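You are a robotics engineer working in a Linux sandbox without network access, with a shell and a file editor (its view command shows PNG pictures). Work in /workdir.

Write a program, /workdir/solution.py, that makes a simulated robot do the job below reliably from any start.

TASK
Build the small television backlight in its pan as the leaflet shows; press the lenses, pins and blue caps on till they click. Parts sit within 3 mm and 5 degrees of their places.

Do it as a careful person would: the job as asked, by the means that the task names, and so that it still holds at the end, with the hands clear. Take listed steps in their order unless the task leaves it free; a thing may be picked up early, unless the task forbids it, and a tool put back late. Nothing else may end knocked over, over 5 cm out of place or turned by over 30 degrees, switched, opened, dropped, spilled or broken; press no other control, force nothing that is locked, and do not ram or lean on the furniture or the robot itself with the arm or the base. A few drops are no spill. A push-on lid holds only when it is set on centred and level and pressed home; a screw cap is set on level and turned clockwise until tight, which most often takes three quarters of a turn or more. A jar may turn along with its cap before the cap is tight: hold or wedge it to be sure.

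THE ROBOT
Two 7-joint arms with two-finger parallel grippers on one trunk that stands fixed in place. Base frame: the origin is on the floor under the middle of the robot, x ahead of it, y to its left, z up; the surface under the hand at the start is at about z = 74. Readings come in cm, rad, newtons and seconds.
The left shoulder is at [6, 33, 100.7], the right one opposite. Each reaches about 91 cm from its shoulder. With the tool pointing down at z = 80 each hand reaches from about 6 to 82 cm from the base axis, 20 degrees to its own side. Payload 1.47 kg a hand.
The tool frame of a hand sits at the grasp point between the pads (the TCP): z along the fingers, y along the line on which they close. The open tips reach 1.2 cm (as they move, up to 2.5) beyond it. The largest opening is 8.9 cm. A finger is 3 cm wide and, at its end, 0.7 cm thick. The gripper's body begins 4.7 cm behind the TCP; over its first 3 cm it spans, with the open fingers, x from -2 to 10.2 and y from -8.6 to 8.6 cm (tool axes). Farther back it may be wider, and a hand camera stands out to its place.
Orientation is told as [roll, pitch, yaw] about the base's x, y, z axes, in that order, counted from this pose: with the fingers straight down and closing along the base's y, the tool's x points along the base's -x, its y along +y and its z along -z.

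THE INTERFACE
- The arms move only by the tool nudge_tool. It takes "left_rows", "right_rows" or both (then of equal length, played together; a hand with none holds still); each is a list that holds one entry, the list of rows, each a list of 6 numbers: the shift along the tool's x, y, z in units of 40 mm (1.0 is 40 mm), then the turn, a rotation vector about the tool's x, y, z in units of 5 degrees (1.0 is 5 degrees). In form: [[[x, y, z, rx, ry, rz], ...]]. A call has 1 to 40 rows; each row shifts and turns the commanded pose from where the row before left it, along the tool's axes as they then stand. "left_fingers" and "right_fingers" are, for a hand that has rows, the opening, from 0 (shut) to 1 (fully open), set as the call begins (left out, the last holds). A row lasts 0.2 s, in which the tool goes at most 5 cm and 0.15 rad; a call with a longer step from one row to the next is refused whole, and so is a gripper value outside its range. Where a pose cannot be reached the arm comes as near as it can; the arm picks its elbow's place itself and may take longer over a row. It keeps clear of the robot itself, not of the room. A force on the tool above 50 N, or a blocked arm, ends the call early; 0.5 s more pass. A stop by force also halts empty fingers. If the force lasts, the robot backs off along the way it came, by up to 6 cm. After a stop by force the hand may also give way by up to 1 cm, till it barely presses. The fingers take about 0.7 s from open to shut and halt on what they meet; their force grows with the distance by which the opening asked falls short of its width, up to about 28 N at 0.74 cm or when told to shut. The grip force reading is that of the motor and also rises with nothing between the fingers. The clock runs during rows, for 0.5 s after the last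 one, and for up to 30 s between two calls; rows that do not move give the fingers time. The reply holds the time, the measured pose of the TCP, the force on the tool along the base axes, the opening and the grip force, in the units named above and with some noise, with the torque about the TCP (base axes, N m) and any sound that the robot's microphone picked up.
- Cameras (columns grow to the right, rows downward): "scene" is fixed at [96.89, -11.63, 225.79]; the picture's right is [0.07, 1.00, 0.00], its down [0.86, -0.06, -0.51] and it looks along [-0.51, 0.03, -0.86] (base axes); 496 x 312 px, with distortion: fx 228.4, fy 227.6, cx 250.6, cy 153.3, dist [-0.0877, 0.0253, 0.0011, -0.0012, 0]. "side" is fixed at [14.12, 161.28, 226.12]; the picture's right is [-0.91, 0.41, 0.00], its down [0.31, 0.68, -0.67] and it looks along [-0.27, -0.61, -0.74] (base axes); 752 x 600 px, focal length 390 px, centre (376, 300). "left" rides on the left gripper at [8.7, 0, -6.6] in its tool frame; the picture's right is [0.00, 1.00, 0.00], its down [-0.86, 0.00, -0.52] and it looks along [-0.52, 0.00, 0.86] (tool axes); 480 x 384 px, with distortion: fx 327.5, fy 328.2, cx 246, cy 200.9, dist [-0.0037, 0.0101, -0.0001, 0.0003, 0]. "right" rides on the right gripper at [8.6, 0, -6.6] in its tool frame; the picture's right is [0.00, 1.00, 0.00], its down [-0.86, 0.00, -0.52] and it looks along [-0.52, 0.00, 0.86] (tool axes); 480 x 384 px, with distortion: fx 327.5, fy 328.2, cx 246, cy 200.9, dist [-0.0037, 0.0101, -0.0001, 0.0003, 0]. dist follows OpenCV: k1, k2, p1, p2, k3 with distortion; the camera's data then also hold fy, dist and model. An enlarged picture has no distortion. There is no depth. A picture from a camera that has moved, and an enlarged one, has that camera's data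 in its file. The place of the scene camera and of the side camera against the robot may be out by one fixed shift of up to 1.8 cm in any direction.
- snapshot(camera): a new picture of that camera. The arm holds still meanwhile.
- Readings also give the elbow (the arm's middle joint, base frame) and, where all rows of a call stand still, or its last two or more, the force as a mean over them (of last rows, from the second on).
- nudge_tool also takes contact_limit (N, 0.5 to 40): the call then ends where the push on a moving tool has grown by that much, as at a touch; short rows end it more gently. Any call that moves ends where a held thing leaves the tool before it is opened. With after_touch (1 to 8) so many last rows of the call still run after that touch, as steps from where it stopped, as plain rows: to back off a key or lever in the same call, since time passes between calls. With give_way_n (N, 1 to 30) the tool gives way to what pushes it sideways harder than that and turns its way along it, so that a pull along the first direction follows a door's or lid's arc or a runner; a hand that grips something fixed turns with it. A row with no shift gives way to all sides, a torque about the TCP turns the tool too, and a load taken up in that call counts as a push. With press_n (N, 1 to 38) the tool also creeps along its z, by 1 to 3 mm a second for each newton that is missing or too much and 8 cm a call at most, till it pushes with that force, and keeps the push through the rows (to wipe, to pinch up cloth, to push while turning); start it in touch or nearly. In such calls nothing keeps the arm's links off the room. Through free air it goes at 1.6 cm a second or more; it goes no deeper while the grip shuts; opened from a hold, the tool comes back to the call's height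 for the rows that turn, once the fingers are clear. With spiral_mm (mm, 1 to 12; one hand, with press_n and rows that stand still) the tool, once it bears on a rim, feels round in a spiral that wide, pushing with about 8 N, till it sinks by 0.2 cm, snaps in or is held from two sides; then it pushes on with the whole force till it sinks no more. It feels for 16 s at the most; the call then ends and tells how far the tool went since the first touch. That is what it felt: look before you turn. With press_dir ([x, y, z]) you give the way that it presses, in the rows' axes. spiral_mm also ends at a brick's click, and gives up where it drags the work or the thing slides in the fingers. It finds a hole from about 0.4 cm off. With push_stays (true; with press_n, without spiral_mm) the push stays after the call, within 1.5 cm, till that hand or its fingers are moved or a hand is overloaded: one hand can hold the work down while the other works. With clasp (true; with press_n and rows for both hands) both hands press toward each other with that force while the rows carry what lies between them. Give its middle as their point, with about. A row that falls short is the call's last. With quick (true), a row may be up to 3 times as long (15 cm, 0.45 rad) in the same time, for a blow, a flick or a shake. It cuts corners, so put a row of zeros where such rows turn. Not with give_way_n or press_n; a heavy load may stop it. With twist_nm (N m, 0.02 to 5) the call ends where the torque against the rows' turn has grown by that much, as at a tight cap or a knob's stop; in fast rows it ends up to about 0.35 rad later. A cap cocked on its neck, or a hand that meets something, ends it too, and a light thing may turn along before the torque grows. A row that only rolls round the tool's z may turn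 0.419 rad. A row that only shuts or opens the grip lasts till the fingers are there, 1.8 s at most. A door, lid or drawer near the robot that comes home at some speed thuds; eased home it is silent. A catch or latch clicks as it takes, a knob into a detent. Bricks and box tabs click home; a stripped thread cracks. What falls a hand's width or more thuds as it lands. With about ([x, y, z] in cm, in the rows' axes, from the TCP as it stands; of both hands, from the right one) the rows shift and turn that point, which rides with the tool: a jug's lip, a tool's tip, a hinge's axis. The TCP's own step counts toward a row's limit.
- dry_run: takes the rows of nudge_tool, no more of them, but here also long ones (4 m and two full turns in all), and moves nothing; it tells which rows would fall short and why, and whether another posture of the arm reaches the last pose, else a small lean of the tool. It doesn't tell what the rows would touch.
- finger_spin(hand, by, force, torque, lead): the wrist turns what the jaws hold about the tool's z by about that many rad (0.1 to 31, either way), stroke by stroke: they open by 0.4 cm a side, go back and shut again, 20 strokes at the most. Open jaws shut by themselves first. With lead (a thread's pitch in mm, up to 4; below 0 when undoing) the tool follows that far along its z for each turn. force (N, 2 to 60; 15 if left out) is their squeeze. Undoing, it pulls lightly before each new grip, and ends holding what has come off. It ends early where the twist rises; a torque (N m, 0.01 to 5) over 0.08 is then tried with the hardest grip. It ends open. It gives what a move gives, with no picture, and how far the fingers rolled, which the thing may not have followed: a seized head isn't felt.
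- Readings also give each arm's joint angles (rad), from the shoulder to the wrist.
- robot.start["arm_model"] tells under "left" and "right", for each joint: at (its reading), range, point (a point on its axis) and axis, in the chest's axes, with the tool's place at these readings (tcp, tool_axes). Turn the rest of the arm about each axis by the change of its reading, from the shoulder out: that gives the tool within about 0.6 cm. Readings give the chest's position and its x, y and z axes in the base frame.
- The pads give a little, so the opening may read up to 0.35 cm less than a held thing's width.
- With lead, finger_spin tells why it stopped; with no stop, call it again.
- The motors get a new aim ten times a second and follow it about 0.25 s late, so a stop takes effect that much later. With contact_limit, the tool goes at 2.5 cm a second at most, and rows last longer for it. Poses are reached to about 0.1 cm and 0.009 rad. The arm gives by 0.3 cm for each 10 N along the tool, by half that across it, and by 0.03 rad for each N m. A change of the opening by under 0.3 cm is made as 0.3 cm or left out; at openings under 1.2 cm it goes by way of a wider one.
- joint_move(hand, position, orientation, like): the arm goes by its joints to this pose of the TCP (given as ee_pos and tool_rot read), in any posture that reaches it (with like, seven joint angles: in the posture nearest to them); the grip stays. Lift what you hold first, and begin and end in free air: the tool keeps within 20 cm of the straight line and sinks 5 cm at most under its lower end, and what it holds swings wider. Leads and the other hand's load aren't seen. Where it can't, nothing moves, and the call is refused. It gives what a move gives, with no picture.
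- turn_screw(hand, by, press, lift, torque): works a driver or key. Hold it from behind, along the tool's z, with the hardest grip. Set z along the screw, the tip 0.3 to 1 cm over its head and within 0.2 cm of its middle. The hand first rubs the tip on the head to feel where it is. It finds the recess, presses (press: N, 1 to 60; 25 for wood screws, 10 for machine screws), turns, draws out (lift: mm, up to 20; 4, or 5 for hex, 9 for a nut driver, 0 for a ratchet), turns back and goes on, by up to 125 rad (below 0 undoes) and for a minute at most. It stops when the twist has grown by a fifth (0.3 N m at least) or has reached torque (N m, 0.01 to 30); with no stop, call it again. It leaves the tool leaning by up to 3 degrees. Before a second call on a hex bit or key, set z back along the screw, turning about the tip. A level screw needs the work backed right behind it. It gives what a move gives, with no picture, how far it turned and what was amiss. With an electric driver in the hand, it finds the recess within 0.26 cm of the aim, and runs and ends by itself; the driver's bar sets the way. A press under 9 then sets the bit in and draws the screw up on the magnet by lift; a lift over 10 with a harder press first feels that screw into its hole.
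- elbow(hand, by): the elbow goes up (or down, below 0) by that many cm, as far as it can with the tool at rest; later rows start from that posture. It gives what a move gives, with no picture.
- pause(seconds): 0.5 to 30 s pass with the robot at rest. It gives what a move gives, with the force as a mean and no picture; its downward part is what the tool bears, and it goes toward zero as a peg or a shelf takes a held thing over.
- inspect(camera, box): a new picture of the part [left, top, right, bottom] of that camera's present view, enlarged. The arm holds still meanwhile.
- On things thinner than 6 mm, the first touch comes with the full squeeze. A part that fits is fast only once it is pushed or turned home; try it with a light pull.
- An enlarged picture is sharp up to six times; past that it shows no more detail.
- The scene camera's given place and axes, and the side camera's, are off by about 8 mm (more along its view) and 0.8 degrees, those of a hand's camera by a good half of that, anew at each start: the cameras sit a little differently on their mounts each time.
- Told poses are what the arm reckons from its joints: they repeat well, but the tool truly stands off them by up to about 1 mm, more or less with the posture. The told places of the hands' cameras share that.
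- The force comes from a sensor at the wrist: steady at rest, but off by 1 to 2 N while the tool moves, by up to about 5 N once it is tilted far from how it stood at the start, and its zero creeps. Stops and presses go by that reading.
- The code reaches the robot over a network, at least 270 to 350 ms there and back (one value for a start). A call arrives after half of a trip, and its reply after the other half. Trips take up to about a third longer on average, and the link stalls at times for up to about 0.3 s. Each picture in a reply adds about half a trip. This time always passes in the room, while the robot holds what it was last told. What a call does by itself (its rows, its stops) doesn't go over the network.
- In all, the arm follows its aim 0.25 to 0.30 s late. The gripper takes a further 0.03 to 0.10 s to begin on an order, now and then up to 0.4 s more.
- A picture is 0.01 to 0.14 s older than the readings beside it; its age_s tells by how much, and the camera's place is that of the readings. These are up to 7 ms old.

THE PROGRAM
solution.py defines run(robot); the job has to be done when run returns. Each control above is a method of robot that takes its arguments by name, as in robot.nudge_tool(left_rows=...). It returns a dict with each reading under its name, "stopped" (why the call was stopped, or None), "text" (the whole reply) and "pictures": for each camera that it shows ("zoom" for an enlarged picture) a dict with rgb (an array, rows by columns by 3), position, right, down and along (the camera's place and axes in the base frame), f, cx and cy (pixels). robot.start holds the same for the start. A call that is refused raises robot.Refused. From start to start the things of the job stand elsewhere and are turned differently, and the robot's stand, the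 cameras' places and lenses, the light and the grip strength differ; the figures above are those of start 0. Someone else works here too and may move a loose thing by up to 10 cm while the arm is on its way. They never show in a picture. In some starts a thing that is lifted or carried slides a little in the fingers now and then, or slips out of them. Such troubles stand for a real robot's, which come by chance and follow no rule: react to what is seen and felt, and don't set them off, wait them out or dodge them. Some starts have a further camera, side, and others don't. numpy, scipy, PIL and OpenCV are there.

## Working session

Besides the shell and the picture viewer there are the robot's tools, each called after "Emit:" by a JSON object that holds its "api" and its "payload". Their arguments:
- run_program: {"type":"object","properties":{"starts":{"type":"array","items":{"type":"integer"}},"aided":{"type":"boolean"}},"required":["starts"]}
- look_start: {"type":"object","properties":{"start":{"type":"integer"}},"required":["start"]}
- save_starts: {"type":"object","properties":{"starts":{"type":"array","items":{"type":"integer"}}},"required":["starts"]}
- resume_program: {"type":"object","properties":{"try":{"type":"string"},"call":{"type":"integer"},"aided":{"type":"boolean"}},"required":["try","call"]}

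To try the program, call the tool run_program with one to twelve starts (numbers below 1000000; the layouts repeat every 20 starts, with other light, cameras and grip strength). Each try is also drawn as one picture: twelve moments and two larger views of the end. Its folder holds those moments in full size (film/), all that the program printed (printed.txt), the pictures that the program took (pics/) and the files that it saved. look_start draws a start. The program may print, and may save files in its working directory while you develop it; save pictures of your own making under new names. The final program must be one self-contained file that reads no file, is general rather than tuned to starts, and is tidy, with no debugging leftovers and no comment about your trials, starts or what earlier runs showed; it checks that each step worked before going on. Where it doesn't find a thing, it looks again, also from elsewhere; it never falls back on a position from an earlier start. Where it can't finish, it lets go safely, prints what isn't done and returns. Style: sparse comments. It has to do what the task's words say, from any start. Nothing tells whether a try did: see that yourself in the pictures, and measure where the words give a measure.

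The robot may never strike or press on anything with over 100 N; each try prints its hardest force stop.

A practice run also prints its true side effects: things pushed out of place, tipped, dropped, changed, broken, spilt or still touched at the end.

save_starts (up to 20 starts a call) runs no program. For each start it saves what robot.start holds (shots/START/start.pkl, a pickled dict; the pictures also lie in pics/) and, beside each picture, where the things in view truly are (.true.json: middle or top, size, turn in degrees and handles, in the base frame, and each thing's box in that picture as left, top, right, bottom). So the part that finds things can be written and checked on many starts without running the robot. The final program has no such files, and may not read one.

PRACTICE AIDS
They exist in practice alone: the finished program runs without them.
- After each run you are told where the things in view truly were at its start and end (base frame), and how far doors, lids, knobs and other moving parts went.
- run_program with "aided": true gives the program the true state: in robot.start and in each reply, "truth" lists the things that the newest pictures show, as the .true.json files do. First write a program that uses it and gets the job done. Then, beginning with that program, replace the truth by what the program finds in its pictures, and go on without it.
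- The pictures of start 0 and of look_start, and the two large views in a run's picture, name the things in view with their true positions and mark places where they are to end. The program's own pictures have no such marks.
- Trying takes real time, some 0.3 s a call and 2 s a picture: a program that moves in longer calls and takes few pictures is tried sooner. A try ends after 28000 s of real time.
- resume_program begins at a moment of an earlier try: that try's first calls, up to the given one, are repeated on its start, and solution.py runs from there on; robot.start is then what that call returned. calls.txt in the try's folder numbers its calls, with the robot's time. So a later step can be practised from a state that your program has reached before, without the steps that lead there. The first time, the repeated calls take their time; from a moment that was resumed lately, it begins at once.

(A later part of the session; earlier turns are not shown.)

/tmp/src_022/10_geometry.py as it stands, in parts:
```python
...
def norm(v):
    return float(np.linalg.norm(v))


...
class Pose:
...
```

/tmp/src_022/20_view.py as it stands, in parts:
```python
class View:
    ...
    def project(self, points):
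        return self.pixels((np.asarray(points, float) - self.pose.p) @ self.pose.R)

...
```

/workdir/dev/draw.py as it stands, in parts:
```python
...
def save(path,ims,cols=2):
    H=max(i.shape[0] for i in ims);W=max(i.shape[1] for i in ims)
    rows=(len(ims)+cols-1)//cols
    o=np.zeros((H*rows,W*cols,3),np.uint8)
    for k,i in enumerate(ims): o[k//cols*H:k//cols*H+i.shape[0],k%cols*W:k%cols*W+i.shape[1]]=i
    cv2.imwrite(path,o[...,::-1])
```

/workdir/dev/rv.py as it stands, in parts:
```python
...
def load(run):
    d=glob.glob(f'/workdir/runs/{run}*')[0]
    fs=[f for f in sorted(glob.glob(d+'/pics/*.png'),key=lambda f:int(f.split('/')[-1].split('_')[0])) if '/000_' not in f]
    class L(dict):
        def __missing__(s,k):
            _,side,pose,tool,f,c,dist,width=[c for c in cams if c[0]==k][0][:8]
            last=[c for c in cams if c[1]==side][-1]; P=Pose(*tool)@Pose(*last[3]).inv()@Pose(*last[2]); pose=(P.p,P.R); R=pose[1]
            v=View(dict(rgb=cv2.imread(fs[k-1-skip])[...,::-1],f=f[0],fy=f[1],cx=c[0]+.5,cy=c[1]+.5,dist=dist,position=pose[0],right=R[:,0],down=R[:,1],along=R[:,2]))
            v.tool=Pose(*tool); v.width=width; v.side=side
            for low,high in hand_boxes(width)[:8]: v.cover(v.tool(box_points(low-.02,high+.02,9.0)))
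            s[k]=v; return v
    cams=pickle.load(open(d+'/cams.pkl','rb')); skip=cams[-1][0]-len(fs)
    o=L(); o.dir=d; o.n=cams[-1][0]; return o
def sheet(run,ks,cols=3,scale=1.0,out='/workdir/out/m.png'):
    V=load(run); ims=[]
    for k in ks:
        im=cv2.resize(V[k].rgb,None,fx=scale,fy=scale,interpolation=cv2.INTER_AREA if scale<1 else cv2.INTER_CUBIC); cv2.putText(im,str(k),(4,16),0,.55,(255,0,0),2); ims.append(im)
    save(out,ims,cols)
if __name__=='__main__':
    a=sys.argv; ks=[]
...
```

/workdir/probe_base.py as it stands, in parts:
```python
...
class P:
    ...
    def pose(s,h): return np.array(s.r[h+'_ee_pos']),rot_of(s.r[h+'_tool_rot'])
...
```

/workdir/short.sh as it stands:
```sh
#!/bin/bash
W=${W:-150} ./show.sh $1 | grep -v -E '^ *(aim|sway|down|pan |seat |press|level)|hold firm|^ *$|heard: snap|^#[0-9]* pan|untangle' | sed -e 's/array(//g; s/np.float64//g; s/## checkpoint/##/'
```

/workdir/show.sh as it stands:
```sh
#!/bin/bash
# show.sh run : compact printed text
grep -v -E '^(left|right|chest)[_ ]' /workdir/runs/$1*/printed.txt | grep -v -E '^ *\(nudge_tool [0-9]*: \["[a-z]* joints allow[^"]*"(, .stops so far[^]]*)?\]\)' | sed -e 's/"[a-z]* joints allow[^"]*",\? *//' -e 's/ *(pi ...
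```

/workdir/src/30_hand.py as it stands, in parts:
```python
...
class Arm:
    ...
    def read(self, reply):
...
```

Emit:
{"api": "run_program", "payload": {"starts": [21,25,26,32,37], "aided": true}}

```text
start 21: the program ran to its end; ended at 800 s after 390 calls; force stops 0; side effects: none; picture: runs/024_start21/film.png
truly, at the start (base frame, cm): small backlight pan middle [69.3, -16.1, 76.3], turned 90.0 degrees; short light strip middle [72.3, 14.9, 75.2], turned -35.0 degrees; short light strip middle [61.0, 9.1, 75.5], turned 152.0 degrees; short light strip middle [49.5, -19.4, 75.8], turned -33.0 degrees; small white reflector middle [69.0, 13.1, 74.9], turned 179.0 degrees; small diffuser middle [73.1, -48.8, 76.1], turned -84.0 degrees; black panel frame middle [54.7, -47.7, 74.4], turned -94.0 degrees; round lens middle [48.6, 19.5, 75.8], turned -90.0 degrees; round lens middle [48.6, 15.5, 75.8], turned -90.0 degrees; round lens middle [48.6, 11.5, 75.8], turned -90.0 degrees; round lens middle [53.6, 19.5, 75.8], turned -90.0 degrees; round lens middle [53.6, 15.5, 75.8], turned -90.0 degrees; round lens middle [53.6, 11.5, 75.8], turned -90.0 degrees; support pin middle [59.9, -1.0, 74.5], turned -132.0 degrees; support pin middle [59.3, 21.5, 74.5], turned 159.0 degrees; blue push cap middle [43.4, 22.6, 74.6], turned 40.0 degrees
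truly, at the end (base frame, cm): small backlight pan middle [69.3, -16.1, 76.3], turned 90.0 degrees; short light strip middle [72.4, 14.8, 75.1], turned -33.0 degrees; short light strip middle [61.0, 9.1, 75.5], turned 152.0 degrees; short light strip middle [53.7, -49.2, 74.2], turned -167.0 degrees; small white reflector middle [69.0, 13.1, 74.9], turned 179.0 degrees; small diffuser middle [73.1, -48.8, 76.1], turned -84.0 degrees; black panel frame middle [54.7, -47.7, 74.4], turned -94.0 degrees; round lens middle [69.2, 13.3, 74.5], turned -112.0 degrees; round lens middle [48.6, -71.9, 74.9], turned -127.0 degrees; support pin middle [59.9, -1.0, 74.5], turned -132.0 degrees; support pin middle [59.3, 21.5, 74.5], turned 159.0 degrees; silver tuner middle [51.8, -67.7, 74.8], turned -90.0 degrees; black loudspeaker middle [60.6, -67.5, 74.9], turned -92.0 degrees; white spares box right front ear middle [51.0, -84.1, 74.1], turned to -0.0 degrees (shut 90.0, open 0.0); white spares box inner wall middle [62.1, -78.7, 74.1], turned to 0.0 degrees (shut 90.0, open 0.0); white spares box front wall middle [62.1, -84.2, 74.1], turned to -0.0 degrees (shut 90.0, open 0.0)
truly, parts that move: white spares box inner wall turns from 90 (shut) to 0 (open) degrees: 0 at the start, 0 to 0 on the way, 0 at the end; white spares box left front ear turns from 90 (shut) to 0 (open) degrees: -0 at the start, -0 to -0 on the way, -0 at the end; white spares box front wall turns from 90 (shut) to 0 (open) degrees: -0 at the start, -0 to -0 on the way, -0 at the end; white spares box left side turns from 90 (shut) to 0 (open) degrees: 0 at the start, 0 to 0 on the way, 0 at the end; white spares box right front ear turns from 90 (shut) to 0 (open) degrees: -0 at the start, -0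 to -0 on the way, -0 at the end
                                                                                                                                                                                                                                                                                                                                                                                                                                                                                                                                                                                                                                                                                                                                                                                                                                                                                                                                                                                                                                                                                                                                                                                                                                                                                                                                                                                                                                                                                                                                                                                                                                                                                                                                                                                                                                                                                                                                                                                                                                                                                                                                                                                                                                                                                                                                                                                                                                                               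                                                                                                                                 END

start 25: the program ran to its end; ended at 628 s after 297 calls; force stops 0; side effects: bl lens1 on the floor; bl lens2 on the floor; picture: runs/024_start25/film.png
truly, at the start (base frame, cm): small backlight pan middle [71.8, -12.1, 76.3], turned -98.0 degrees; short light strip middle [57.1, -34.1, 74.2], turned -9.0 degrees; short light strip middle [47.5, -32.5, 74.2], turned 179.0 degrees; short light strip middle [70.4, 13.5, 75.4], turned -79.0 degrees; small white reflector middle [73.5, 17.4, 74.9], turned -85.0 degrees; small diffuser middle [74.5, -42.9, 76.1], turned -86.0 degrees; black panel frame middle [55.8, -38.3, 74.4], turned -92.0 degrees; round lens middle [53.6, 24.5, 75.8], turned -90.0 degrees; round lens middle [53.6, 20.5, 75.8], turned -90.0 degrees; round lens middle [53.6, 16.5, 75.8], turned -90.0 degrees; round lens middle [58.6, 24.5, 75.8], turned -90.0 degrees; round lens middle [58.6, 20.5, 75.8], turned -90.0 degrees; round lens middle [58.6, 16.5, 75.8], turned -90.0 degrees; support pin middle [50.0, 2.7, 74.5], turned 83.0 degrees; support pin middle [48.0, 25.0, 74.5], turned -129.0 degrees; blue push cap middle [63.8, 18.0, 74.6], turned 173.0 degrees
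truly, at the end (base frame, cm): small backlight pan middle [71.8, -12.1, 76.3], turned -98.0 degrees; short light strip middle [57.1, -34.1, 74.2], turned -9.0 degrees; short light strip middle [47.5, -32.5, 74.2], turned 179.0 degrees; short light strip middle [56.9, -24.4, 74.2], turned -88.0 degrees; small white reflector middle [73.5, 17.4, 74.9], turned -85.0 degrees; small diffuser middle [74.5, -42.9, 76.1], turned -86.0 degrees; black panel frame middle [55.8, -38.3, 74.4], turned -92.0 degrees; round lens middle [70.6, -8.9, 74.8], turned -96.0 degrees; round lens middle [75.5, -8.7, 74.8], turned -113.0 degrees; blue push cap middle [63.8, 18.0, 74.6], turned 173.0 degrees; blue push cap middle [77.0, 4.6, 74.6], turned 26.0 degrees; leaflet middle [97.1, -12.5, 87.3], turned -85.0 degrees; strip rest middle [54.3, -11.0, 74.8], turned -90.0 degrees; white tray middle [64.6, 57.5, 75.2], turned -90.0 degrees; peg board middle [56.1, 14.5, 74.8], turned -90.0 degrees
truly, parts that move: white spares box inner wall turns from 90 (shut) to 0 (open) degrees: 0 at the start, 0 to 0 on the way, 0 at the end; white spares box wall top turns from 90 (shut) to 0 (open) degrees: -0 at the start, -0 to -0 on the way, -0 at the end; white spares box right front ear turns from 90 (shut) to 0 (open) degrees: -0 at the start, -0 to -0 on the way, -0 at the end
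                                                                                                                                                                                                                                                                                                                                                                                                                                                                                                                                                                                                                                                                                                                                                                                                                                                                                                                                                                                                                                                                                                                                                                                                                                                                                                                                                                                                                                                                                                                                                                                                                                                                                                                                                                                                                                                                                                                                                                                                                                                                                                                                                                                                                                                                                                                                                                                                                                                                                                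                                                                                                END

start 26: the program ran to its end; ended at 810 s after 377 calls; force stops 0; side effects: bl lens1 on the floor; picture: runs/024_start26/film.png
truly, at the start (base frame, cm): small backlight pan middle [69.5, -27.1, 76.3], turned 92.0 degrees; short light strip middle [50.6, -16.8, 74.6], turned -107.0 degrees; short light strip middle [76.4, -5.6, 75.9], turned -45.0 degrees; short light strip middle [47.5, -37.9, 74.2], turned -171.0 degrees; small white reflector middle [73.2, 3.2, 74.9], turned -95.0 degrees; small diffuser middle [74.6, -54.5, 76.1], turned -90.0 degrees; black panel frame middle [57.0, -59.2, 74.4], turned -75.0 degrees; round lens middle [53.6, 9.5, 75.8], turned -90.0 degrees; round lens middle [53.6, 5.5, 75.8], turned -90.0 degrees; round lens middle [53.6, 1.5, 75.8], turned -90.0 degrees; round lens middle [58.6, 9.5, 75.8], turned -90.0 degrees; round lens middle [58.6, 5.5, 75.8], turned -90.0 degrees; round lens middle [58.6, 1.5, 75.8], turned -90.0 degrees; support pin middle [67.1, -13.0, 74.5], turned -114.0 degrees; support pin middle [64.7, -12.0, 74.5], turned 168.0 degrees; blue push cap middle [47.8, -7.8, 74.6], turned -58.0 degrees
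truly, at the end (base frame, cm): small backlight pan middle [69.5, -27.1, 76.3], turned 92.0 degrees; short light strip middle [50.6, -16.8, 74.6], turned -107.0 degrees; short light strip middle [57.1, -58.1, 74.2], turned -151.0 degrees; short light strip middle [47.5, -37.9, 74.2], turned -171.0 degrees; small white reflector middle [73.2, 3.2, 74.9], turned -95.0 degrees; small diffuser middle [74.6, -54.5, 76.1], turned -90.0 degrees; black panel frame middle [57.0, -59.2, 74.4], turned -75.0 degrees; round lens middle [69.8, 3.7, 74.5], turned -145.0 degrees; round lens middle [77.2, 0.1, 74.5], turned 15.0 degrees; round lens middle [72.7, 3.5, 74.5], turned -102.0 degrees; support pin middle [67.1, -13.0, 74.5], turned -114.0 degrees; blue push cap middle [80.4, -14.4, 74.6], turned 97.0 degrees; peg board middle [56.1, -0.5, 74.8], turned -90.0 degrees; white tray middle [64.6, 42.5, 75.2], turned -90.0 degrees; strip rest middle [53.6, -26.5, 74.8], turned -92.0 degrees; leaflet middle [96.7, -25.5, 87.3], turned -99.0 degrees
truly, parts that move: white spares box inner wall turns from 90 (shut) to 0 (open) degrees: 0 at the start, 0 to 0 on the way, 0 at the end
                                                                                                                                                                                                                                                                                                                                                                                                                                                                                                                                                                                                                                                                                                                                                                                                                                                                                                                                                                                                                                                                                                                                                                                                                                                  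                                                                                                                                                                                                                                                                                                                                                                                                                                                                                                                                                                                                                                                                                                                                                                                                                                                                                                                                                                                                                                                                                                                                                                                                                                                                                                                                              END

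start 32: the program ran to its end; ended at 624 s after 318 calls; force stops 0; side effects: bl lens1 on the floor; bl lens3 on the floor; picture: runs/024_start32/film.png
truly, at the start (base frame, cm): small backlight pan middle [70.1, -11.0, 76.3], turned -90.0 degrees; short light strip middle [56.4, -26.4, 74.2], turned 118.0 degrees; short light strip middle [57.2, -0.2, 75.4], turned -166.0 degrees; short light strip middle [52.6, -8.1, 75.5], turned -42.0 degrees; small white reflector middle [86.1, 22.2, 74.9], turned 177.0 degrees; small diffuser middle [76.2, -38.3, 76.1], turned -86.0 degrees; black panel frame middle [55.6, -44.6, 74.4], turned 81.0 degrees; round lens middle [53.6, 24.5, 75.8], turned -90.0 degrees; round lens middle [53.6, 20.5, 75.8], turned -90.0 degrees; round lens middle [53.6, 16.5, 75.8], turned -90.0 degrees; round lens middle [58.6, 24.5, 75.8], turned -90.0 degrees; round lens middle [58.6, 20.5, 75.8], turned -90.0 degrees; round lens middle [58.6, 16.5, 75.8], turned -90.0 degrees; support pin middle [72.6, 9.0, 74.5], turned -83.0 degrees; support pin middle [46.9, 16.2, 74.5], turned -162.0 degrees; blue push cap middle [47.6, 13.2, 74.6], turned -52.0 degrees
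truly, at the end (base frame, cm): small backlight pan middle [70.1, -11.0, 76.3], turned -90.0 degrees; short light strip middle [56.4, -26.4, 74.2], turned 118.0 degrees; short light strip middle [47.6, 4.9, 74.2], turned -179.0 degrees; short light strip middle [52.6, -8.1, 75.5], turned -42.0 degrees; small white reflector middle [86.1, 22.2, 74.9], turned 177.0 degrees; small diffuser middle [76.2, -38.3, 76.1], turned -86.0 degrees; black panel frame middle [55.6, -44.6, 74.4], turned 81.0 degrees; round lens middle [89.9, 10.3, 74.4], turned 153.0 degrees; round lens middle [54.5, -31.1, 74.9], turned 141.0 degrees; support pin middle [72.6, 9.0, 74.5], turned -83.0 degrees; blue push cap middle [66.9, 23.9, 74.6], turned -140.0 degrees; blue push cap middle [81.0, -9.8, 74.6], turned 175.0 degrees; blue push cap middle [73.2, 2.6, 74.6], turned 178.0 degrees; white tray middle [64.6, 57.5, 75.2], turned -90.0 degrees; strip rest middle [54.3, -11.0, 74.8], turned -90.0 degrees; peg board middle [56.1, 14.5, 74.8], turned -90.0 degrees
truly, parts that move: white spares box right front ear turns from 90 (shut) to 0 (open) degrees: -0 at the start, -0 to -0 on the way, -0 at the end
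                                                                                                                                                                                                                                                                                                                                                                                                                                                                                                                                                                                                                                                                                                                                                                                                                                                                                                                                                                                                                                                                                                                                                                                                                                                                                                                                                                                                                                                                                                                                                                                                                                                                                                                                                                                                                                                                                                                                                                                                                                                                                                                                                                                                                                                                                                                                                                                                                                                                                                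                                                                                                END

start 37: the program ran to its end; ended at 573 s after 303 calls; force stops 0; side effects: none; picture: runs/024_start37/film.png
truly, at the start (base frame, cm): small backlight pan middle [68.6, -16.5, 76.3], turned -100.0 degrees; short light strip middle [46.9, -24.5, 75.6], turned 140.0 degrees; short light strip middle [73.9, 5.6, 74.2], turned -102.0 degrees; short light strip middle [48.5, -46.7, 74.2], turned 17.0 degrees; small white reflector middle [70.8, 15.5, 74.9], turned -4.0 degrees; small diffuser middle [69.4, -48.4, 76.1], turned -92.0 degrees; black panel frame middle [51.7, -49.8, 74.4], turned -92.0 degrees; round lens middle [48.6, 19.5, 75.8], turned -90.0 degrees; round lens middle [48.6, 15.5, 75.8], turned -90.0 degrees; round lens middle [48.6, 11.5, 75.8], turned -90.0 degrees; round lens middle [53.6, 19.5, 75.8], turned -90.0 degrees; round lens middle [53.6, 15.5, 75.8], turned -90.0 degrees; round lens middle [53.6, 11.5, 75.8], turned -90.0 degrees; support pin middle [65.6, 9.1, 74.5], turned 107.0 degrees; support pin middle [43.2, 10.7, 74.5], turned 105.0 degrees; blue push cap middle [55.2, 24.5, 74.6], turned -71.0 degrees
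truly, at the end (base frame, cm): small backlight pan middle [68.6, -16.5, 76.3], turned -100.0 degrees; short light strip middle [52.6, -6.6, 74.2], turned -104.0 degrees; short light strip middle [73.9, 5.6, 74.2], turned -102.0 degrees; short light strip middle [48.5, -46.7, 74.2], turned 17.0 degrees; small white reflector middle [70.8, 15.5, 74.9], turned -4.0 degrees; small diffuser middle [69.4, -48.4, 76.1], turned -92.0 degrees; black panel frame middle [51.7, -49.8, 74.4], turned -92.0 degrees; round lens middle [56.4, -40.9, 74.8], turned 174.0 degrees; support pin middle [65.6, 9.1, 74.5], turned 107.0 degrees; blue push cap middle [60.6, 1.3, 74.6], turned 83.0 degrees; blue push cap middle [69.1, -1.2, 74.6], turned 40.0 degrees; strip rest middle [51.9, -22.4, 74.8], turned -96.0 degrees; white tray middle [59.6, 52.5, 75.2], turned -90.0 degrees; silver tuner middle [51.6, -68.1, 74.8], turned -90.0 degrees; black loudspeaker middle [60.6, -67.5, 74.9], turned -92.0 degrees; orange lens pack middle [69.6, -67.5, 75.0], turned -95.0 degrees
truly, parts that move: white spares box inner wall turns from 90 (shut) to 0 (open) degrees: 0 at the start, 0 to 0 on the way, 0 at the end; white spares box wall top turns from 90 (shut) to 0 (open) degrees: -0 at the start, -0 to -0 on the way, -0 at the end; white spares box right front ear turns from 90 (shut) to 0 (open) degrees: -0 at the start, -0 to -0 on the way, -0 at the end
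                                                                                                                                                                                                                                                                                                                                                                                                                                                                                                                                                                                                                                                                                                                                                                                                                                                                                                                                                                                                                                                                                                                                                                                                                                                                                                                                                                                                                                                                                                                                                                                                                                                                                                                                                                                                                                                                                                                                                                                                                                                                                                                                                                                                                                                                                                                                                                                                                                                                                                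                                                                                                END
```

```bash
cd /workdir && for s in 21 25 26 32 37; do echo == $s; ./short.sh 024_start$s | grep -E "LED|dropped|setback|round|TRUE|Error" | sed -e 's/^#[0-9]* search.*//' | cut -c1-140; done
```

```text
== 21
#16 LED 8 .5 0 True width .00 .00 ([53.9, -49.0, 74.2], 0, -165.0)
#19 LED 28 .1 0 True width .08 .00 ([54.0, -49.0, 74.2], 0, -166.0)
#22 LED 16 .25 0 True width .11 .00 ([53.7, -49.1, 74.2], 0, -166.0)
#25 LED 3 1.0 0 True width .24 .00 ([53.6, -49.1, 74.2], 0, -166.0)
#28 LED 16 .25 90 True width .16 .00 ([53.6, -49.0, 74.2], 0, -167.0)
#29 #30 round .93 179 .93 [48.53 11.41 75.67] [48.53 11.4 75.67]
 TRUE ([48.6, 11.5, 75.8], 0, -90.0)
dropped [52.37 -6.9 85.07] found [53.18 -5.74 74.56] 166 ([53.3, -5.7, 74.4], 180, -52.0)
#35 #36 round .89 1 .89 [53.43 11.63 75.77] [53.42 11.63 75.74]
dropped [ 67.16 -11.58 83.4 ] found [ 65.56 -10.52 75.09] 142 ([65.7, -10.5, 75.1], 144, 169.0)
#41 #42 round .95 1 .95 [48.54 15.4 75.86] [48.54 15.39 75.84]
setback the arm can't get there
#44 #45 round .92 179 .92 [53.51 15.34 75.55] [53.51 15.34 75.56]
 TRUE ([53.6, 15.5, 75.8], 0, -90.0)
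setback the arm can't get there
#47 #48 round .93 180 .93 [53.53 19.39 75.65] [53.53 19.39 75.65]
 TRUE ([53.6, 19.5, 75.8], 0, -90.0)
dropped [48.05 -8.5 83.4 ] found [ 44.29 -12.43 74.86] 90 ([44.4, -12.4, 74.9], 90, -127.0)
#53 #54 round .95 0 .95 [48.52 19.38 75.86] [48.52 19.38 75.83]
setback the arm can't get there
#56 #57 round .95 0 .95 [48.51 15.71 75.67] [48.51 15.71 75.66]
 TRUE ([48.6, 15.5, 75.8], 0, -91.0)
setback the arm can't get there
#59 #60 round .95 1 .94 [53.41 15.56 75.66] [53.41 15.56 75.66]
dropped [48.04 -8.52 83.68] found [49.54 -9.45 74.77] 88 ([49.8, -9.4, 74.9], 90, -129.0)
#65 #66 round .92 90 .92 [49.55 -9.29 74.8 ] [49.55 -9.3 74.81]
 TRUE ([49.8, -9.4, 74.9], 90, -129.0)
#67 #68 round .9 1 .9 [ 66.33 -31.78 74.45] [ 66.33 -31.78 74.45]
dropped [68.77 13.25 85.05] found [59.22 6.26 76.45] 25 ([69.2, 13.3, 74.5], 0, -112.0)
#73 TRUE ([69.2, 13.3, 74.5], 0, -112.0)
setback it isn't where it was seen
#74 #75 round .97 0 .96 [53.15 -5.54 74.66] [53.14 -5.53 74.64]
 TRUE ([53.3, -5.7, 74.4], 180, -52.0)
setback the arm can't get there
#77 TRUE ([65.7, -10.5, 75.1], 144, 169.0)
#78 round .65 165 .53 [ 65.56 -10.59 75.03] [ 65.6 -10.58 74.73]
 TRUE ([65.7, -10.5, 75.1], 144, 169.0)
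setback the fingers didn't close on it
#79 #80 round .86 90 .86 [ 44.46 -12.53 74.88] [ 44.46 -12.53 74.88]
setback the arm can't get there
== 25
#16 LED 8 .5 0 True width .00 .00 ([56.9, -24.3, 74.2], 0, -88.0)
 TRUE ([56.9, -24.4, 74.2], 0, -88.0)
setback the arm can't get there
setback the arm can't get there
dropped [70.12 -8.36 81.12] found [ 57.96 -29.78 74.59] 165 ([70.6, -8.9, 74.8], 0, -96.0)
dropped [48.08 12.4 85.8 ] found [50.03 -6.88 76.38] 106 ([70.6, -8.9, 74.8], 0, -96.0)
setback the arm can't get there
dropped [75.24 -8.21 85.26] found [75.39 -8.7 74.63] 33 ([75.5, -8.7, 74.8], 0, -113.0)
#40 #41 round .91 0 .91 [53.55 20.42 75.76] [53.55 20.42 75.77]
dropped [48.07 10.99 84.29] found [69.24 18.03 74.34] 33 ([70.6, -8.9, 74.8], 0, -96.0)
#56 #57 round .34 168 .27 [69.25 18.13 74.52] [69.27 18.11 74.48]
 TRUE ([70.6, -8.9, 74.8], 0, -96.0)
setback it isn't where it was seen
#58 #59 round .91 1 .91 [53.57 24.33 75.76] [53.57 24.33 75.76]
dropped [ 67.71 -14.12 81.59] found [ 52.86 -24.48 74.64] 18 ([65.6, -26.8, 74.4], 0, -133.0)
#64 #65 round .48 28 .38 [ 52.61 -24.73 73.99] [ 52.71 -24.72 74.37]
 TRUE ([65.6, -26.8, 74.4], 0, -133.0)
setback it isn't where it was seen
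#66 #67 round .93 1 .93 [ 65.64 -26.83 74.42] [ 65.64 -26.84 74.42]
dropped [ 53.93 -42.91 81.58] found [ 56.6 -43.34 74.54] 171 ([56.6, -43.3, 74.4], 180, -32.0)
#72 #73 round .96 179 .96 [ 56.64 -43.37 74.47] [ 56.64 -43.37 74.47]
#75 round .63 90 .58 [ 57.91 -29.56 74.58] [ 57.94 -29.56 74.99]
 TRUE ([56.6, -43.3, 74.4], 180, -32.0)
setback it isn't where it was seen
#76 TRUE ([70.6, -8.9, 74.8], 0, -96.0)
setback it isn't where it was seen
#77 #78 round .44 177 .42 [75.57 -8.72 74.71] [75.58 -8.71 74.8 ]
 TRUE ([75.5, -8.7, 74.8], 0, -113.0)
setback it isn't where it was seen
== 26
#16 LED 8 .5 0 True width .24 .00 ([57.0, -58.0, 74.2], 0, -151.0)
#19 LED 28 .1 0 True width .11 .00 ([56.9, -58.1, 74.2], 0, -151.0)
#22 LED 16 .25 0 True width .20 .00 ([57.0, -58.1, 74.2], 0, -151.0)
#25 LED 3 1.0 0 True width .24 .00 ([57.1, -58.1, 74.2], 0, -151.0)
#28 LED 16 .25 90 True width .20 .00 ([57.0, -58.0, 74.2], 0, -151.0)
#29 #30 round .9 0 .9 [53.57 5.57 75.82] [53.56 5.56 75.81]
dropped [ 55.46 -39.81 84.08] found [ 46.88 -34.01 74.31] 32 ([58.6, 1.5, 75.8], 0, -90.0)
#35 #36 round .86 179 .86 [53.62 9.66 75.7 ] [53.62 9.66 75.7 ]
 TRUE ([53.6, 9.5, 75.8], 0, -90.0)
setback the arm can't get there
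#38 #39 round .94 0 .94 [58.57 9.69 75.76] [58.57 9.69 75.75]
dropped [48.03 9.44 82.57] found [56.45 22.95 74.82] 89 ([56.5, 22.8, 74.9], 90, -124.0)
#44 #45 round .86 179 .86 [53.6 1.59 75.71] [53.6 1.58 75.7 ]
 TRUE ([53.6, 1.5, 75.8], 0, -90.0)
dropped [ 55.43 -38.38 85.76] found [ 51.58 -38.7 74.7 ] 83 ([51.7, -38.8, 74.9], 77, -98.0)
dropped [73.05 3.52 85.41] found [69.68 11.22 74.23] 153 ([77.2, .1, 74.5], 180, 15.0)
dropped [ 55.56 -41.29 82.9 ] found [ 60.79 -45.63 74.75] 88 ([60.8, -45.8, 74.9], 90, 177.0)
#60 #61 round .84 16 .8 [53.67 10.27 75.58] [53.64 10.29 75.63]
 TRUE ([53.7, 10.3, 75.6], 38, -94.0)
#62 round .75 13 .57 [53.66 10.26 75.58] [53.63 10.14 75.21]
 TRUE ([53.7, 10.3, 75.6], 38, -94.0)
#63 round .86 145 .54 [53.65 10.25 75.5 ] [53.62 10.33 75.1 ]
 TRUE ([53.7, 10.3, 75.6], 38, -94.0)
#64 round .69 145 .53 [53.66 10.27 75.5 ] [53.77 10.21 75.22]
 TRUE ([53.7, 10.3, 75.6], 38, -94.0)
dropped [ 47.75 -11.3 82.87] found [ 47.77 -11.1 74.82] 88 ([47.8, -11.2, 74.9], 90, -159.0)
#69 #70 round .91 90 .9 [ 47.87 -11.01 74.82] [ 47.87 -11.01 74.83]
#71 #72 round .51 141 .42 [ 46.92 -34.05 74.42] [ 46.93 -34.06 74.51]
 TRUE ([47.8, -11.2, 74.9], 90, -159.0)
setback it isn't where it was seen
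#73 #74 round .93 89 .93 [56.55 22.93 74.92] [56.54 22.94 74.91]
dropped [73.19 3.37 86.02] found [77.86 10.48 74.25] 37 ([77.2, .1, 74.5], 180, 15.0)
#79 #80 round .45 24 .34 [77.99 10.74 74.98] [78.04 10.75 74.47]
 TRUE ([77.2, .1, 74.5], 180, 15.0)
setback it isn't where it was seen
#81 #82 round .95 77 .78 [ 51.69 -38.72 74.91] [ 51.73 -38.72 74.88]
dropped [ 55.48 -39.98 82.02] found [ 55.07 -39.79 74.71] 13 ([55.1, -39.9, 74.4], 180, -53.0)
#87 #88 round .96 179 .95 [ 55.13 -39.78 74.42] [ 55.13 -39.78 74.42]
#89 #90 round .32 95 .31 [69.63 11.2 74.85] [69.65 11.24 74.95]
 TRUE ([69.8, 3.7, 74.5], 5, -145.0)
setback it isn't where it was seen
#91 #92 round .89 90 .89 [ 60.85 -45.65 74.9 ] [ 60.85 -45.65 74.9 ]
dropped [73.04 3.51 82.45] found [68.35 -3.96 74.23] 24 ([69.8, 3.7, 74.5], 5, -145.0)
#97 #98 round .3 9 .24 [68.38 -4.02 74.58] [68.39 -3.94 74.47]
 TRUE ([69.8, 3.7, 74.5], 5, -145.0)
setback it isn't where it was seen
== 32
#16 LED 8 .5 0 True width .00 .00 ([47.8, 4.9, 74.2], 0, -180.0)
 TRUE ([47.9, 4.9, 74.2], 0, -180.0)
#19 LED 28 .1 0 True width .00 .00 ([48.0, 4.9, 74.2], 0, -179.0)
#22 LED 16 .25 0 True width .00 .00 ([47.5, 4.8, 74.2], 0, -178.0)
#25 LED 3 1.0 0 True width .00 .00 ([47.4, 4.8, 74.2], 0, -179.0)
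#28 LED 16 .25 90 True width .00 .00 ([47.5, 4.8, 74.2], 0, -179.0)
#29 #30 round .93 0 .93 [53.42 24.55 75.71] [53.42 24.55 75.7 ]
setback it slipped out of the fingers
#32 #33 round .93 1 .93 [53.58 20.38 75.76] [53.58 20.38 75.75]
dropped [ 61.57 -29.49 85.38] found [ 59.72 -24.7 74.15] 17 ([58.6, 16.5, 75.8], 0, -90.0)
#38 #39 round .92 180 .92 [58.59 16.4 75.65] [58.59 16.4 75.66]
 TRUE ([58.6, 16.5, 75.8], 0, -90.0)
setback the arm can't get there
#41 #42 round .96 0 .96 [58.44 24.53 75.78] [58.43 24.53 75.76]
dropped [ 50.92 -23.52 82.04] found [55.11 -5.43 75.68] 11 ([58.6, 16.6, 75.8], 0, -90.0)
#47 #48 round .91 180 .91 [58.41 20.54 75.57] [58.41 20.54 75.58]
 TRUE ([58.6, 20.5, 75.8], 0, -90.0)
setback it slipped out of the fingers
#50 #51 round .91 0 .9 [53.56 16.38 75.82] [53.56 16.38 75.81]
dropped [ 63.15 -29.59 82.54] found [ 69.99 -23.22 74.6 ] 33 ([70.0, -23.2, 74.4], 0, 171.0)
#57 round .08 26 .01 [53.85 .6 81.46] [53.91 .72 74.39]
 TRUE ([57.5, 2.6, 75.2], 0, -102.0)
setback it isn't where it was seen
#58 #59 round .91 2 .91 [58.44 16.65 75.76] [58.44 16.65 75.74]
dropped [ 51.14 -23.49 82.94] found [ 54.41 -31.13 74.79] 88 ([54.5, -31.1, 74.9], 90, 141.0)
#64 #65 round .91 90 .91 [ 54.36 -31.18 74.76] [ 54.36 -31.18 74.78]
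#66 #67 round .14 152 .0 [55.6 -1.47 84.2 ] [55.6 -1.47 74.4 ]
 TRUE ([52.9, 6.3, 75.2], 0, -109.0)
setback it isn't where it was seen
#68 #69 round .47 92 .45 [ 59.77 -25.11 74.79] [ 59.72 -25.26 74.99]
 TRUE ([54.5, -31.1, 74.9], 90, 141.0)
setback it isn't where it was seen
#70 #71 round .53 106 .25 [55.27 -4.86 74.91] [55.33 -4.78 75.81]
 TRUE ([54.5, -31.1, 74.9], 90, 141.0)
setback it isn't where it was seen
#72 #73 round .94 176 .93 [ 69.91 -23.27 74.21] [ 69.93 -23.25 74.31]
 TRUE ([70.0, -23.2, 74.4], 0, 171.0)
#74 round .72 178 .71 [ 69.93 -23.26 74.39] [ 69.94 -23.25 74.39]
 TRUE ([70.0, -23.2, 74.4], 0, 171.0)
setback it slipped out of the fingers
== 37
#16 LED 8 .5 0 True width .20 .00 ([52.6, -7.0, 74.2], 0, -106.0)
#19 LED 28 .1 0 True width .12 .00 ([52.7, -6.9, 74.2], 0, -105.0)
#22 LED 16 .25 0 True width .12 .00 ([52.6, -6.9, 74.2], 0, -105.0)
#25 LED 3 1.0 0 True width .24 .00 ([52.6, -6.9, 74.2], 0, -105.0)
#28 LED 16 .25 90 True width .16 .00 ([52.5, -6.8, 74.2], 0, -105.0)
setback it slipped out of the fingers
setback it slipped out of the fingers
dropped [ 59.92 -33.9 81.63] found [ 61.05 -32.71 74.35] 165 ([61.2, -32.7, 74.4], 180, -2.0)
setback the arm can't get there
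dropped [ 69.06 -11.68 83.52] found [60.7 8.25 74.3 ] 1 ([68.9, -11.3, 75.0], 12, -126.0)
dropped [ 54.09 -44.5 81.32] found [ 56.27 -40.76 74.43] 16 ([56.4, -40.9, 74.8], 40, 174.0)
#50 #51 round .11 76 .06 [55.63 9.61 74.84] [55.45 9.62 74.89]
 TRUE ([61.2, -32.7, 74.4], 180, -2.0)
setback it isn't where it was seen
#52 #53 round .03 13 .03 [54.91 .79 81.8 ] [55.07 .73 75.18]
 TRUE ([49.3, -1.5, 75.2], 0, -108.0)
setback it isn't where it was seen
#55 round .54 107 .4 [49.42 -1.58 75.31] [49.28 -1.52 75.69]
 TRUE ([49.3, -1.5, 75.2], 0, -108.0)
setback it isn't where it was seen
#56 #57 round .91 178 .91 [ 61.02 -32.66 74.28] [ 61.03 -32.67 74.3 ]
dropped [ 59.98 -33.99 81.36] found [ 52.43 -33.98 74.85] 16 ([52.5, -34.0, 74.4], 180, -138.0)
#62 #63 round .95 180 .95 [ 52.38 -33.94 74.34] [ 52.38 -33.95 74.35]
#64 #65 round .95 0 .95 [60.68 8.21 74.65] [60.68 8.22 74.62]
 TRUE ([60.8, 8.1, 74.4], 180, -141.0)
dropped [ 49.57 -10.03 82.41] found [ 58.68 -11.96 74.24] 32 ([58.7, -11.9, 74.4], 0, 11.0)
#70 #71 round .91 2 .91 [ 58.66 -11.95 74.37] [ 58.66 -11.95 74.36]
#72 #73 round .93 168 .87 [ 56.28 -40.92 74.25] [ 56.3 -40.93 74.44]
 TRUE ([56.4, -40.9, 74.8], 40, 174.0)
setback there is no room for the fingers
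```

```bash
cd /workdir && grep -A8 Traceback runs/024_start25/printed.txt | head -12; for s in 32 37; do W=150 ./show.sh 024_start$s | grep -B3 "slipped" | grep -v -E "^ *$" | cut -c1-150; done
cat > dev/lensdata.py <<'E'
from rv import *
def samples(pattern,kind='lens'):
    out=[]
    for d in sorted(glob.glob('/workdir/runs/'+pattern)):
        try: M=pickle.load(open(d+'/measured.pkl','rb'))
        except Exception: continue
        V=load(d.split('/')[-1])
        for name,ks,p0,found,t,others in M:
            if name==kind and t and norm(np.array(t[0])-p0[0])<1.6: out.append(dict(run=d.split('/')[-1],V=V,ks=ks,p0=Pose(*p0),found=found and Pose(*found),t=t,others=others))
    return out
def crop(v,p,r=1.6,size=200):
    uv=v.project(np.array(p,float)); s=v.f[0]/norm(np.array(p)-v.pose.p)*r
    M=np.array([[2*s/size,0,uv[0]-s],[0,2*s/size,uv[1]-s]])
    return cv2.warpAffine(v.rgb,M,(size,size),flags=cv2.WARP_INVERSE_MAP|cv2.INTER_CUBIC)
if __name__=='__main__':
    S=samples('024*'); ims=[]
    for sel in ([s for s in S if s['t'][1]==180],[s for s in S if s['t'][1]==0 and s['t'][0][2]<75.3][:5],[s for s in S if s['t'][1]==0 and s['t'][0][2]>75.3][::6]):
        for s in sel:
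            for k in s['ks'][-2:]:
                im=crop(s['V'][k],s['t'][0]); cv2.putText(im,'%s %d t%d'%(s['run'][-2:],k,s['t'][1]),(2,14),0,.5,(255,0,0),1); ims.append(im)
    save('/workdir/out/m.png',ims,6); print(len(S),len(ims))
E
cd dev && python3 lensdata.py
```

```text
Traceback (most recent call last):
  File "solution.py", line 2259, in run
    job.examine(arm, strip, opts[k].shifted(HOVER * UP), 1.4)
    ~~~~~~~~~~~^^^^^^^^^^^^^^^^^^^^^^^^^^^^^^^^^^^^^^^^^^^^^^
  File "solution.py", line 1867, in examine
    raise Lost(thing, "it isn't where it was seen")
<run_path>.Lost: it isn't where it was seen

         (pic 19 call 69)
 short -.03 False width 1.71 [ .6 -.7 -.3]
#31 hold firm .90 [ .02 -.11 . ] .0 loose .96 [ .09 -.12 .11] [. . .]
 (nudge_tool 142: ['stopped in row 9 (left hand): the held thing left the tool; the commanded pose is now the measured one'])
setback it slipped out of the fingers
--
 short .03 False width 1.71 [ .1 -.5 .1]
#49 hold firm .95 [ .08 -.04 . ] .0 loose .98 [ .13 -.05 .08] [. . .]
 (nudge_tool 220: ['stopped in row 13 (left hand): the held thing left the tool; the commanded pose is now the measured one'])
setback it slipped out of the fingers
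--
 (nudge_tool 317: ['right hand out of reach, approached as far as the arm can: row 18 (row 18: the arm is stretched; short by 1.5 cm and .05 rad)'])
 fell short [-2.33 -6.9 2.19] [ .41 1.61 .73 .36 -.49 .2 -.3 ]
 (nudge_tool 318: ['heard: thud', 'stopped in row 6 (right hand): the held thing left the tool; the commanded pose is now the measured one'])
setback it slipped out of the fingers
 short -.03 False width 1.76 [-.1 -.2 .1]
#30 hold firm .81 [.07 .04 . ] .0 loose .93 [ .03 -.03 -.13] [. . .]
 (nudge_tool 137: ['right hand out of reach, approached as far as the arm can: row 4 (row 4: the arm is stretched; short by 1.5 cm and .05 rad)', 'sto
setback it slipped out of the fingers
--
 short -.00 False width 1.76 [ .1 -.5 .1]
#32 hold firm .86 [.1 .02 . ] .0 loose .92 [ .04 -. -.1 ] [. . .]
 (nudge_tool 148: ['heard: thud', 'stopped in row 7 (right hand): the held thing left the tool; the commanded pose is now the measured one'])
setback it slipped out of the fingers
62 32
```

View /workdir/out/m.png

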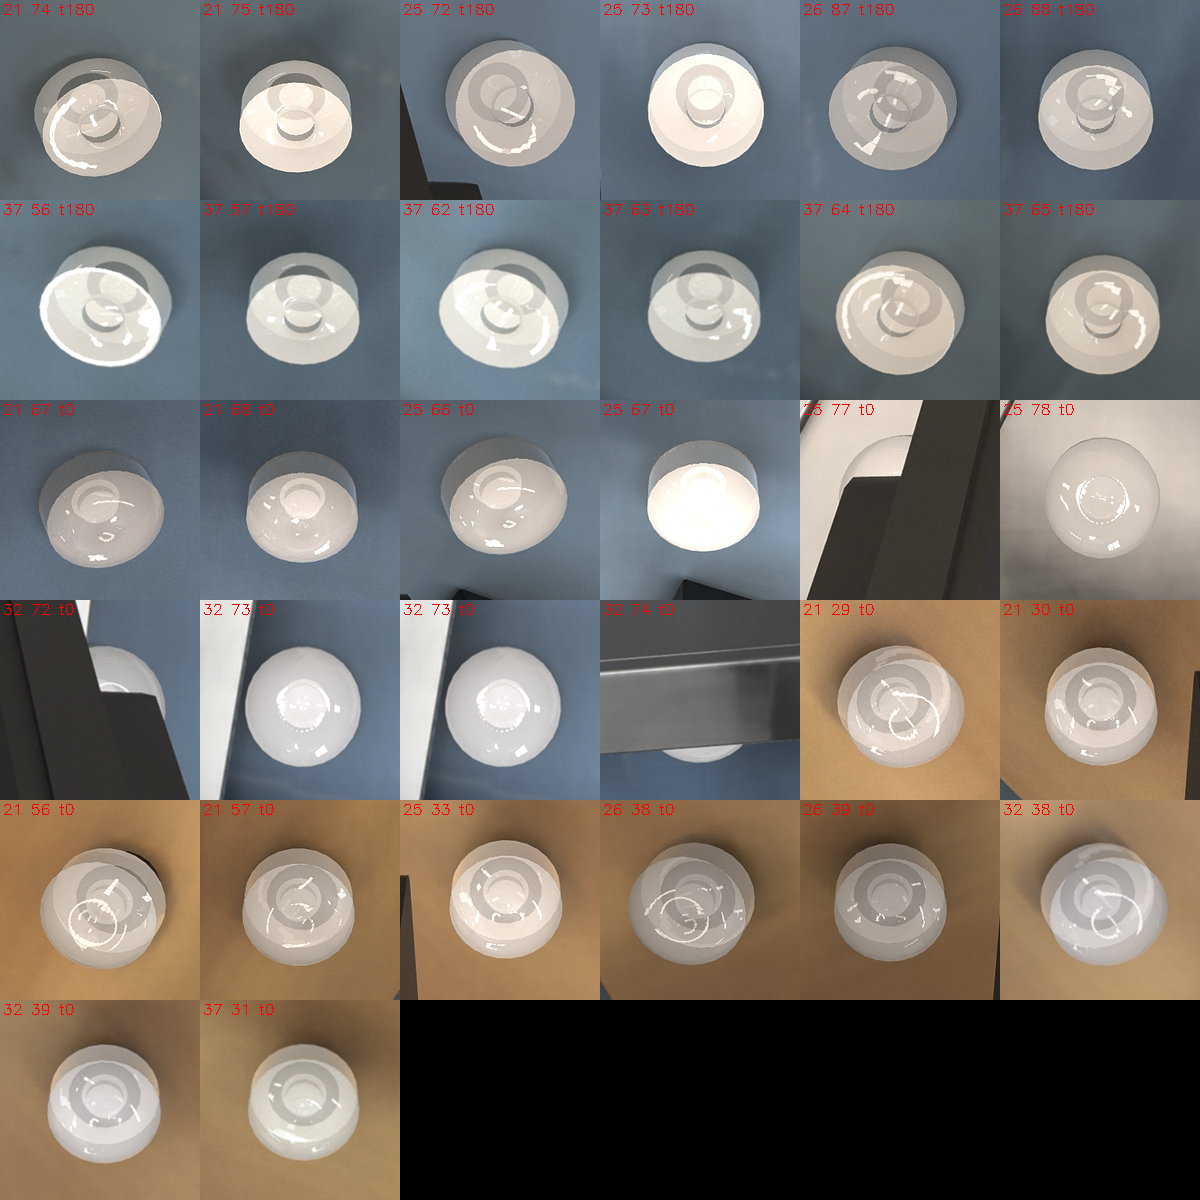

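```bash
cd /workdir && for d in runs/019_* runs/02[012]_*; do r=$(basename $d); l=$(W=200 ./show.sh $r | grep -E "slipped|^##|left the tool" | grep -B2 slipped | grep -v '^--' | sed -e 's/.*t \([0-9]*\) done.*/t\1/' -e 's/.*nudge_tool \([0-9]*\).*row \([0-9]*\).*/r\2/' -e 's/: it slipped.*//' | tr '\n' ' '); [ -n "$l" ] && echo "$r $l"; done; cd dev; python3 - <<'E'
from rv import *
import re
ims=[]
for run,ks,p in (('024_start25',None,(70.6,-8.9,74.8)),('024_start37',None,(68.9,-11.3,75)),('024_start21',None,(69.2,13.3,74.5)),('024_start26',None,(77.2,.1,74.5))):
    V=load(run); txt=open(V.dir+'/printed.txt').read()
    i=[m.start() for m in re.finditer('dropped',txt) if str(list(map(float,p))) in txt[m.start():m.start()+200].split('\n')[0]][0]
    ks=[int(k) for k in re.findall(r'\(pic (\d+)',txt[:i])][-3:]
    for k in ks:
        v=V[k]; uv=v.project(np.array(p,float)).astype(int); im=np.pad(v.rgb,((100,100),(100,100),(0,0)))[uv[1]+20:uv[1]+180,uv[0]+20:uv[0]+180]
        im=cv2.resize(im,None,fx=2,fy=2,interpolation=cv2.INTER_CUBIC); cv2.putText(im,run[-2:]+' %d'%k,(2,14),0,.5,(255,0,0),1); ims.append(im)
save('/workdir/out/m.png',ims,3)
E
```

```text
019_start46 t452 r1 lens 
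019_start57 t207 r1 strip 
021_start63 t139 r4 strip t178 r14 strip 
021_start65 t102 r4 strip t137 r8 strip 
021_start67 t182 r9 lens t277 r4 lens t305 t346 lens 
022_start69 t105 r4 strip 
022_start71 t38 r11 strip 
022_start73 t90 r4 strip 
022_start74 t332 r10 lens t406 r8 lens 
022_start76 t573 r21 pin 
022_start78 t270 r6 lens 
022_start79 t156 r4 strip 
```

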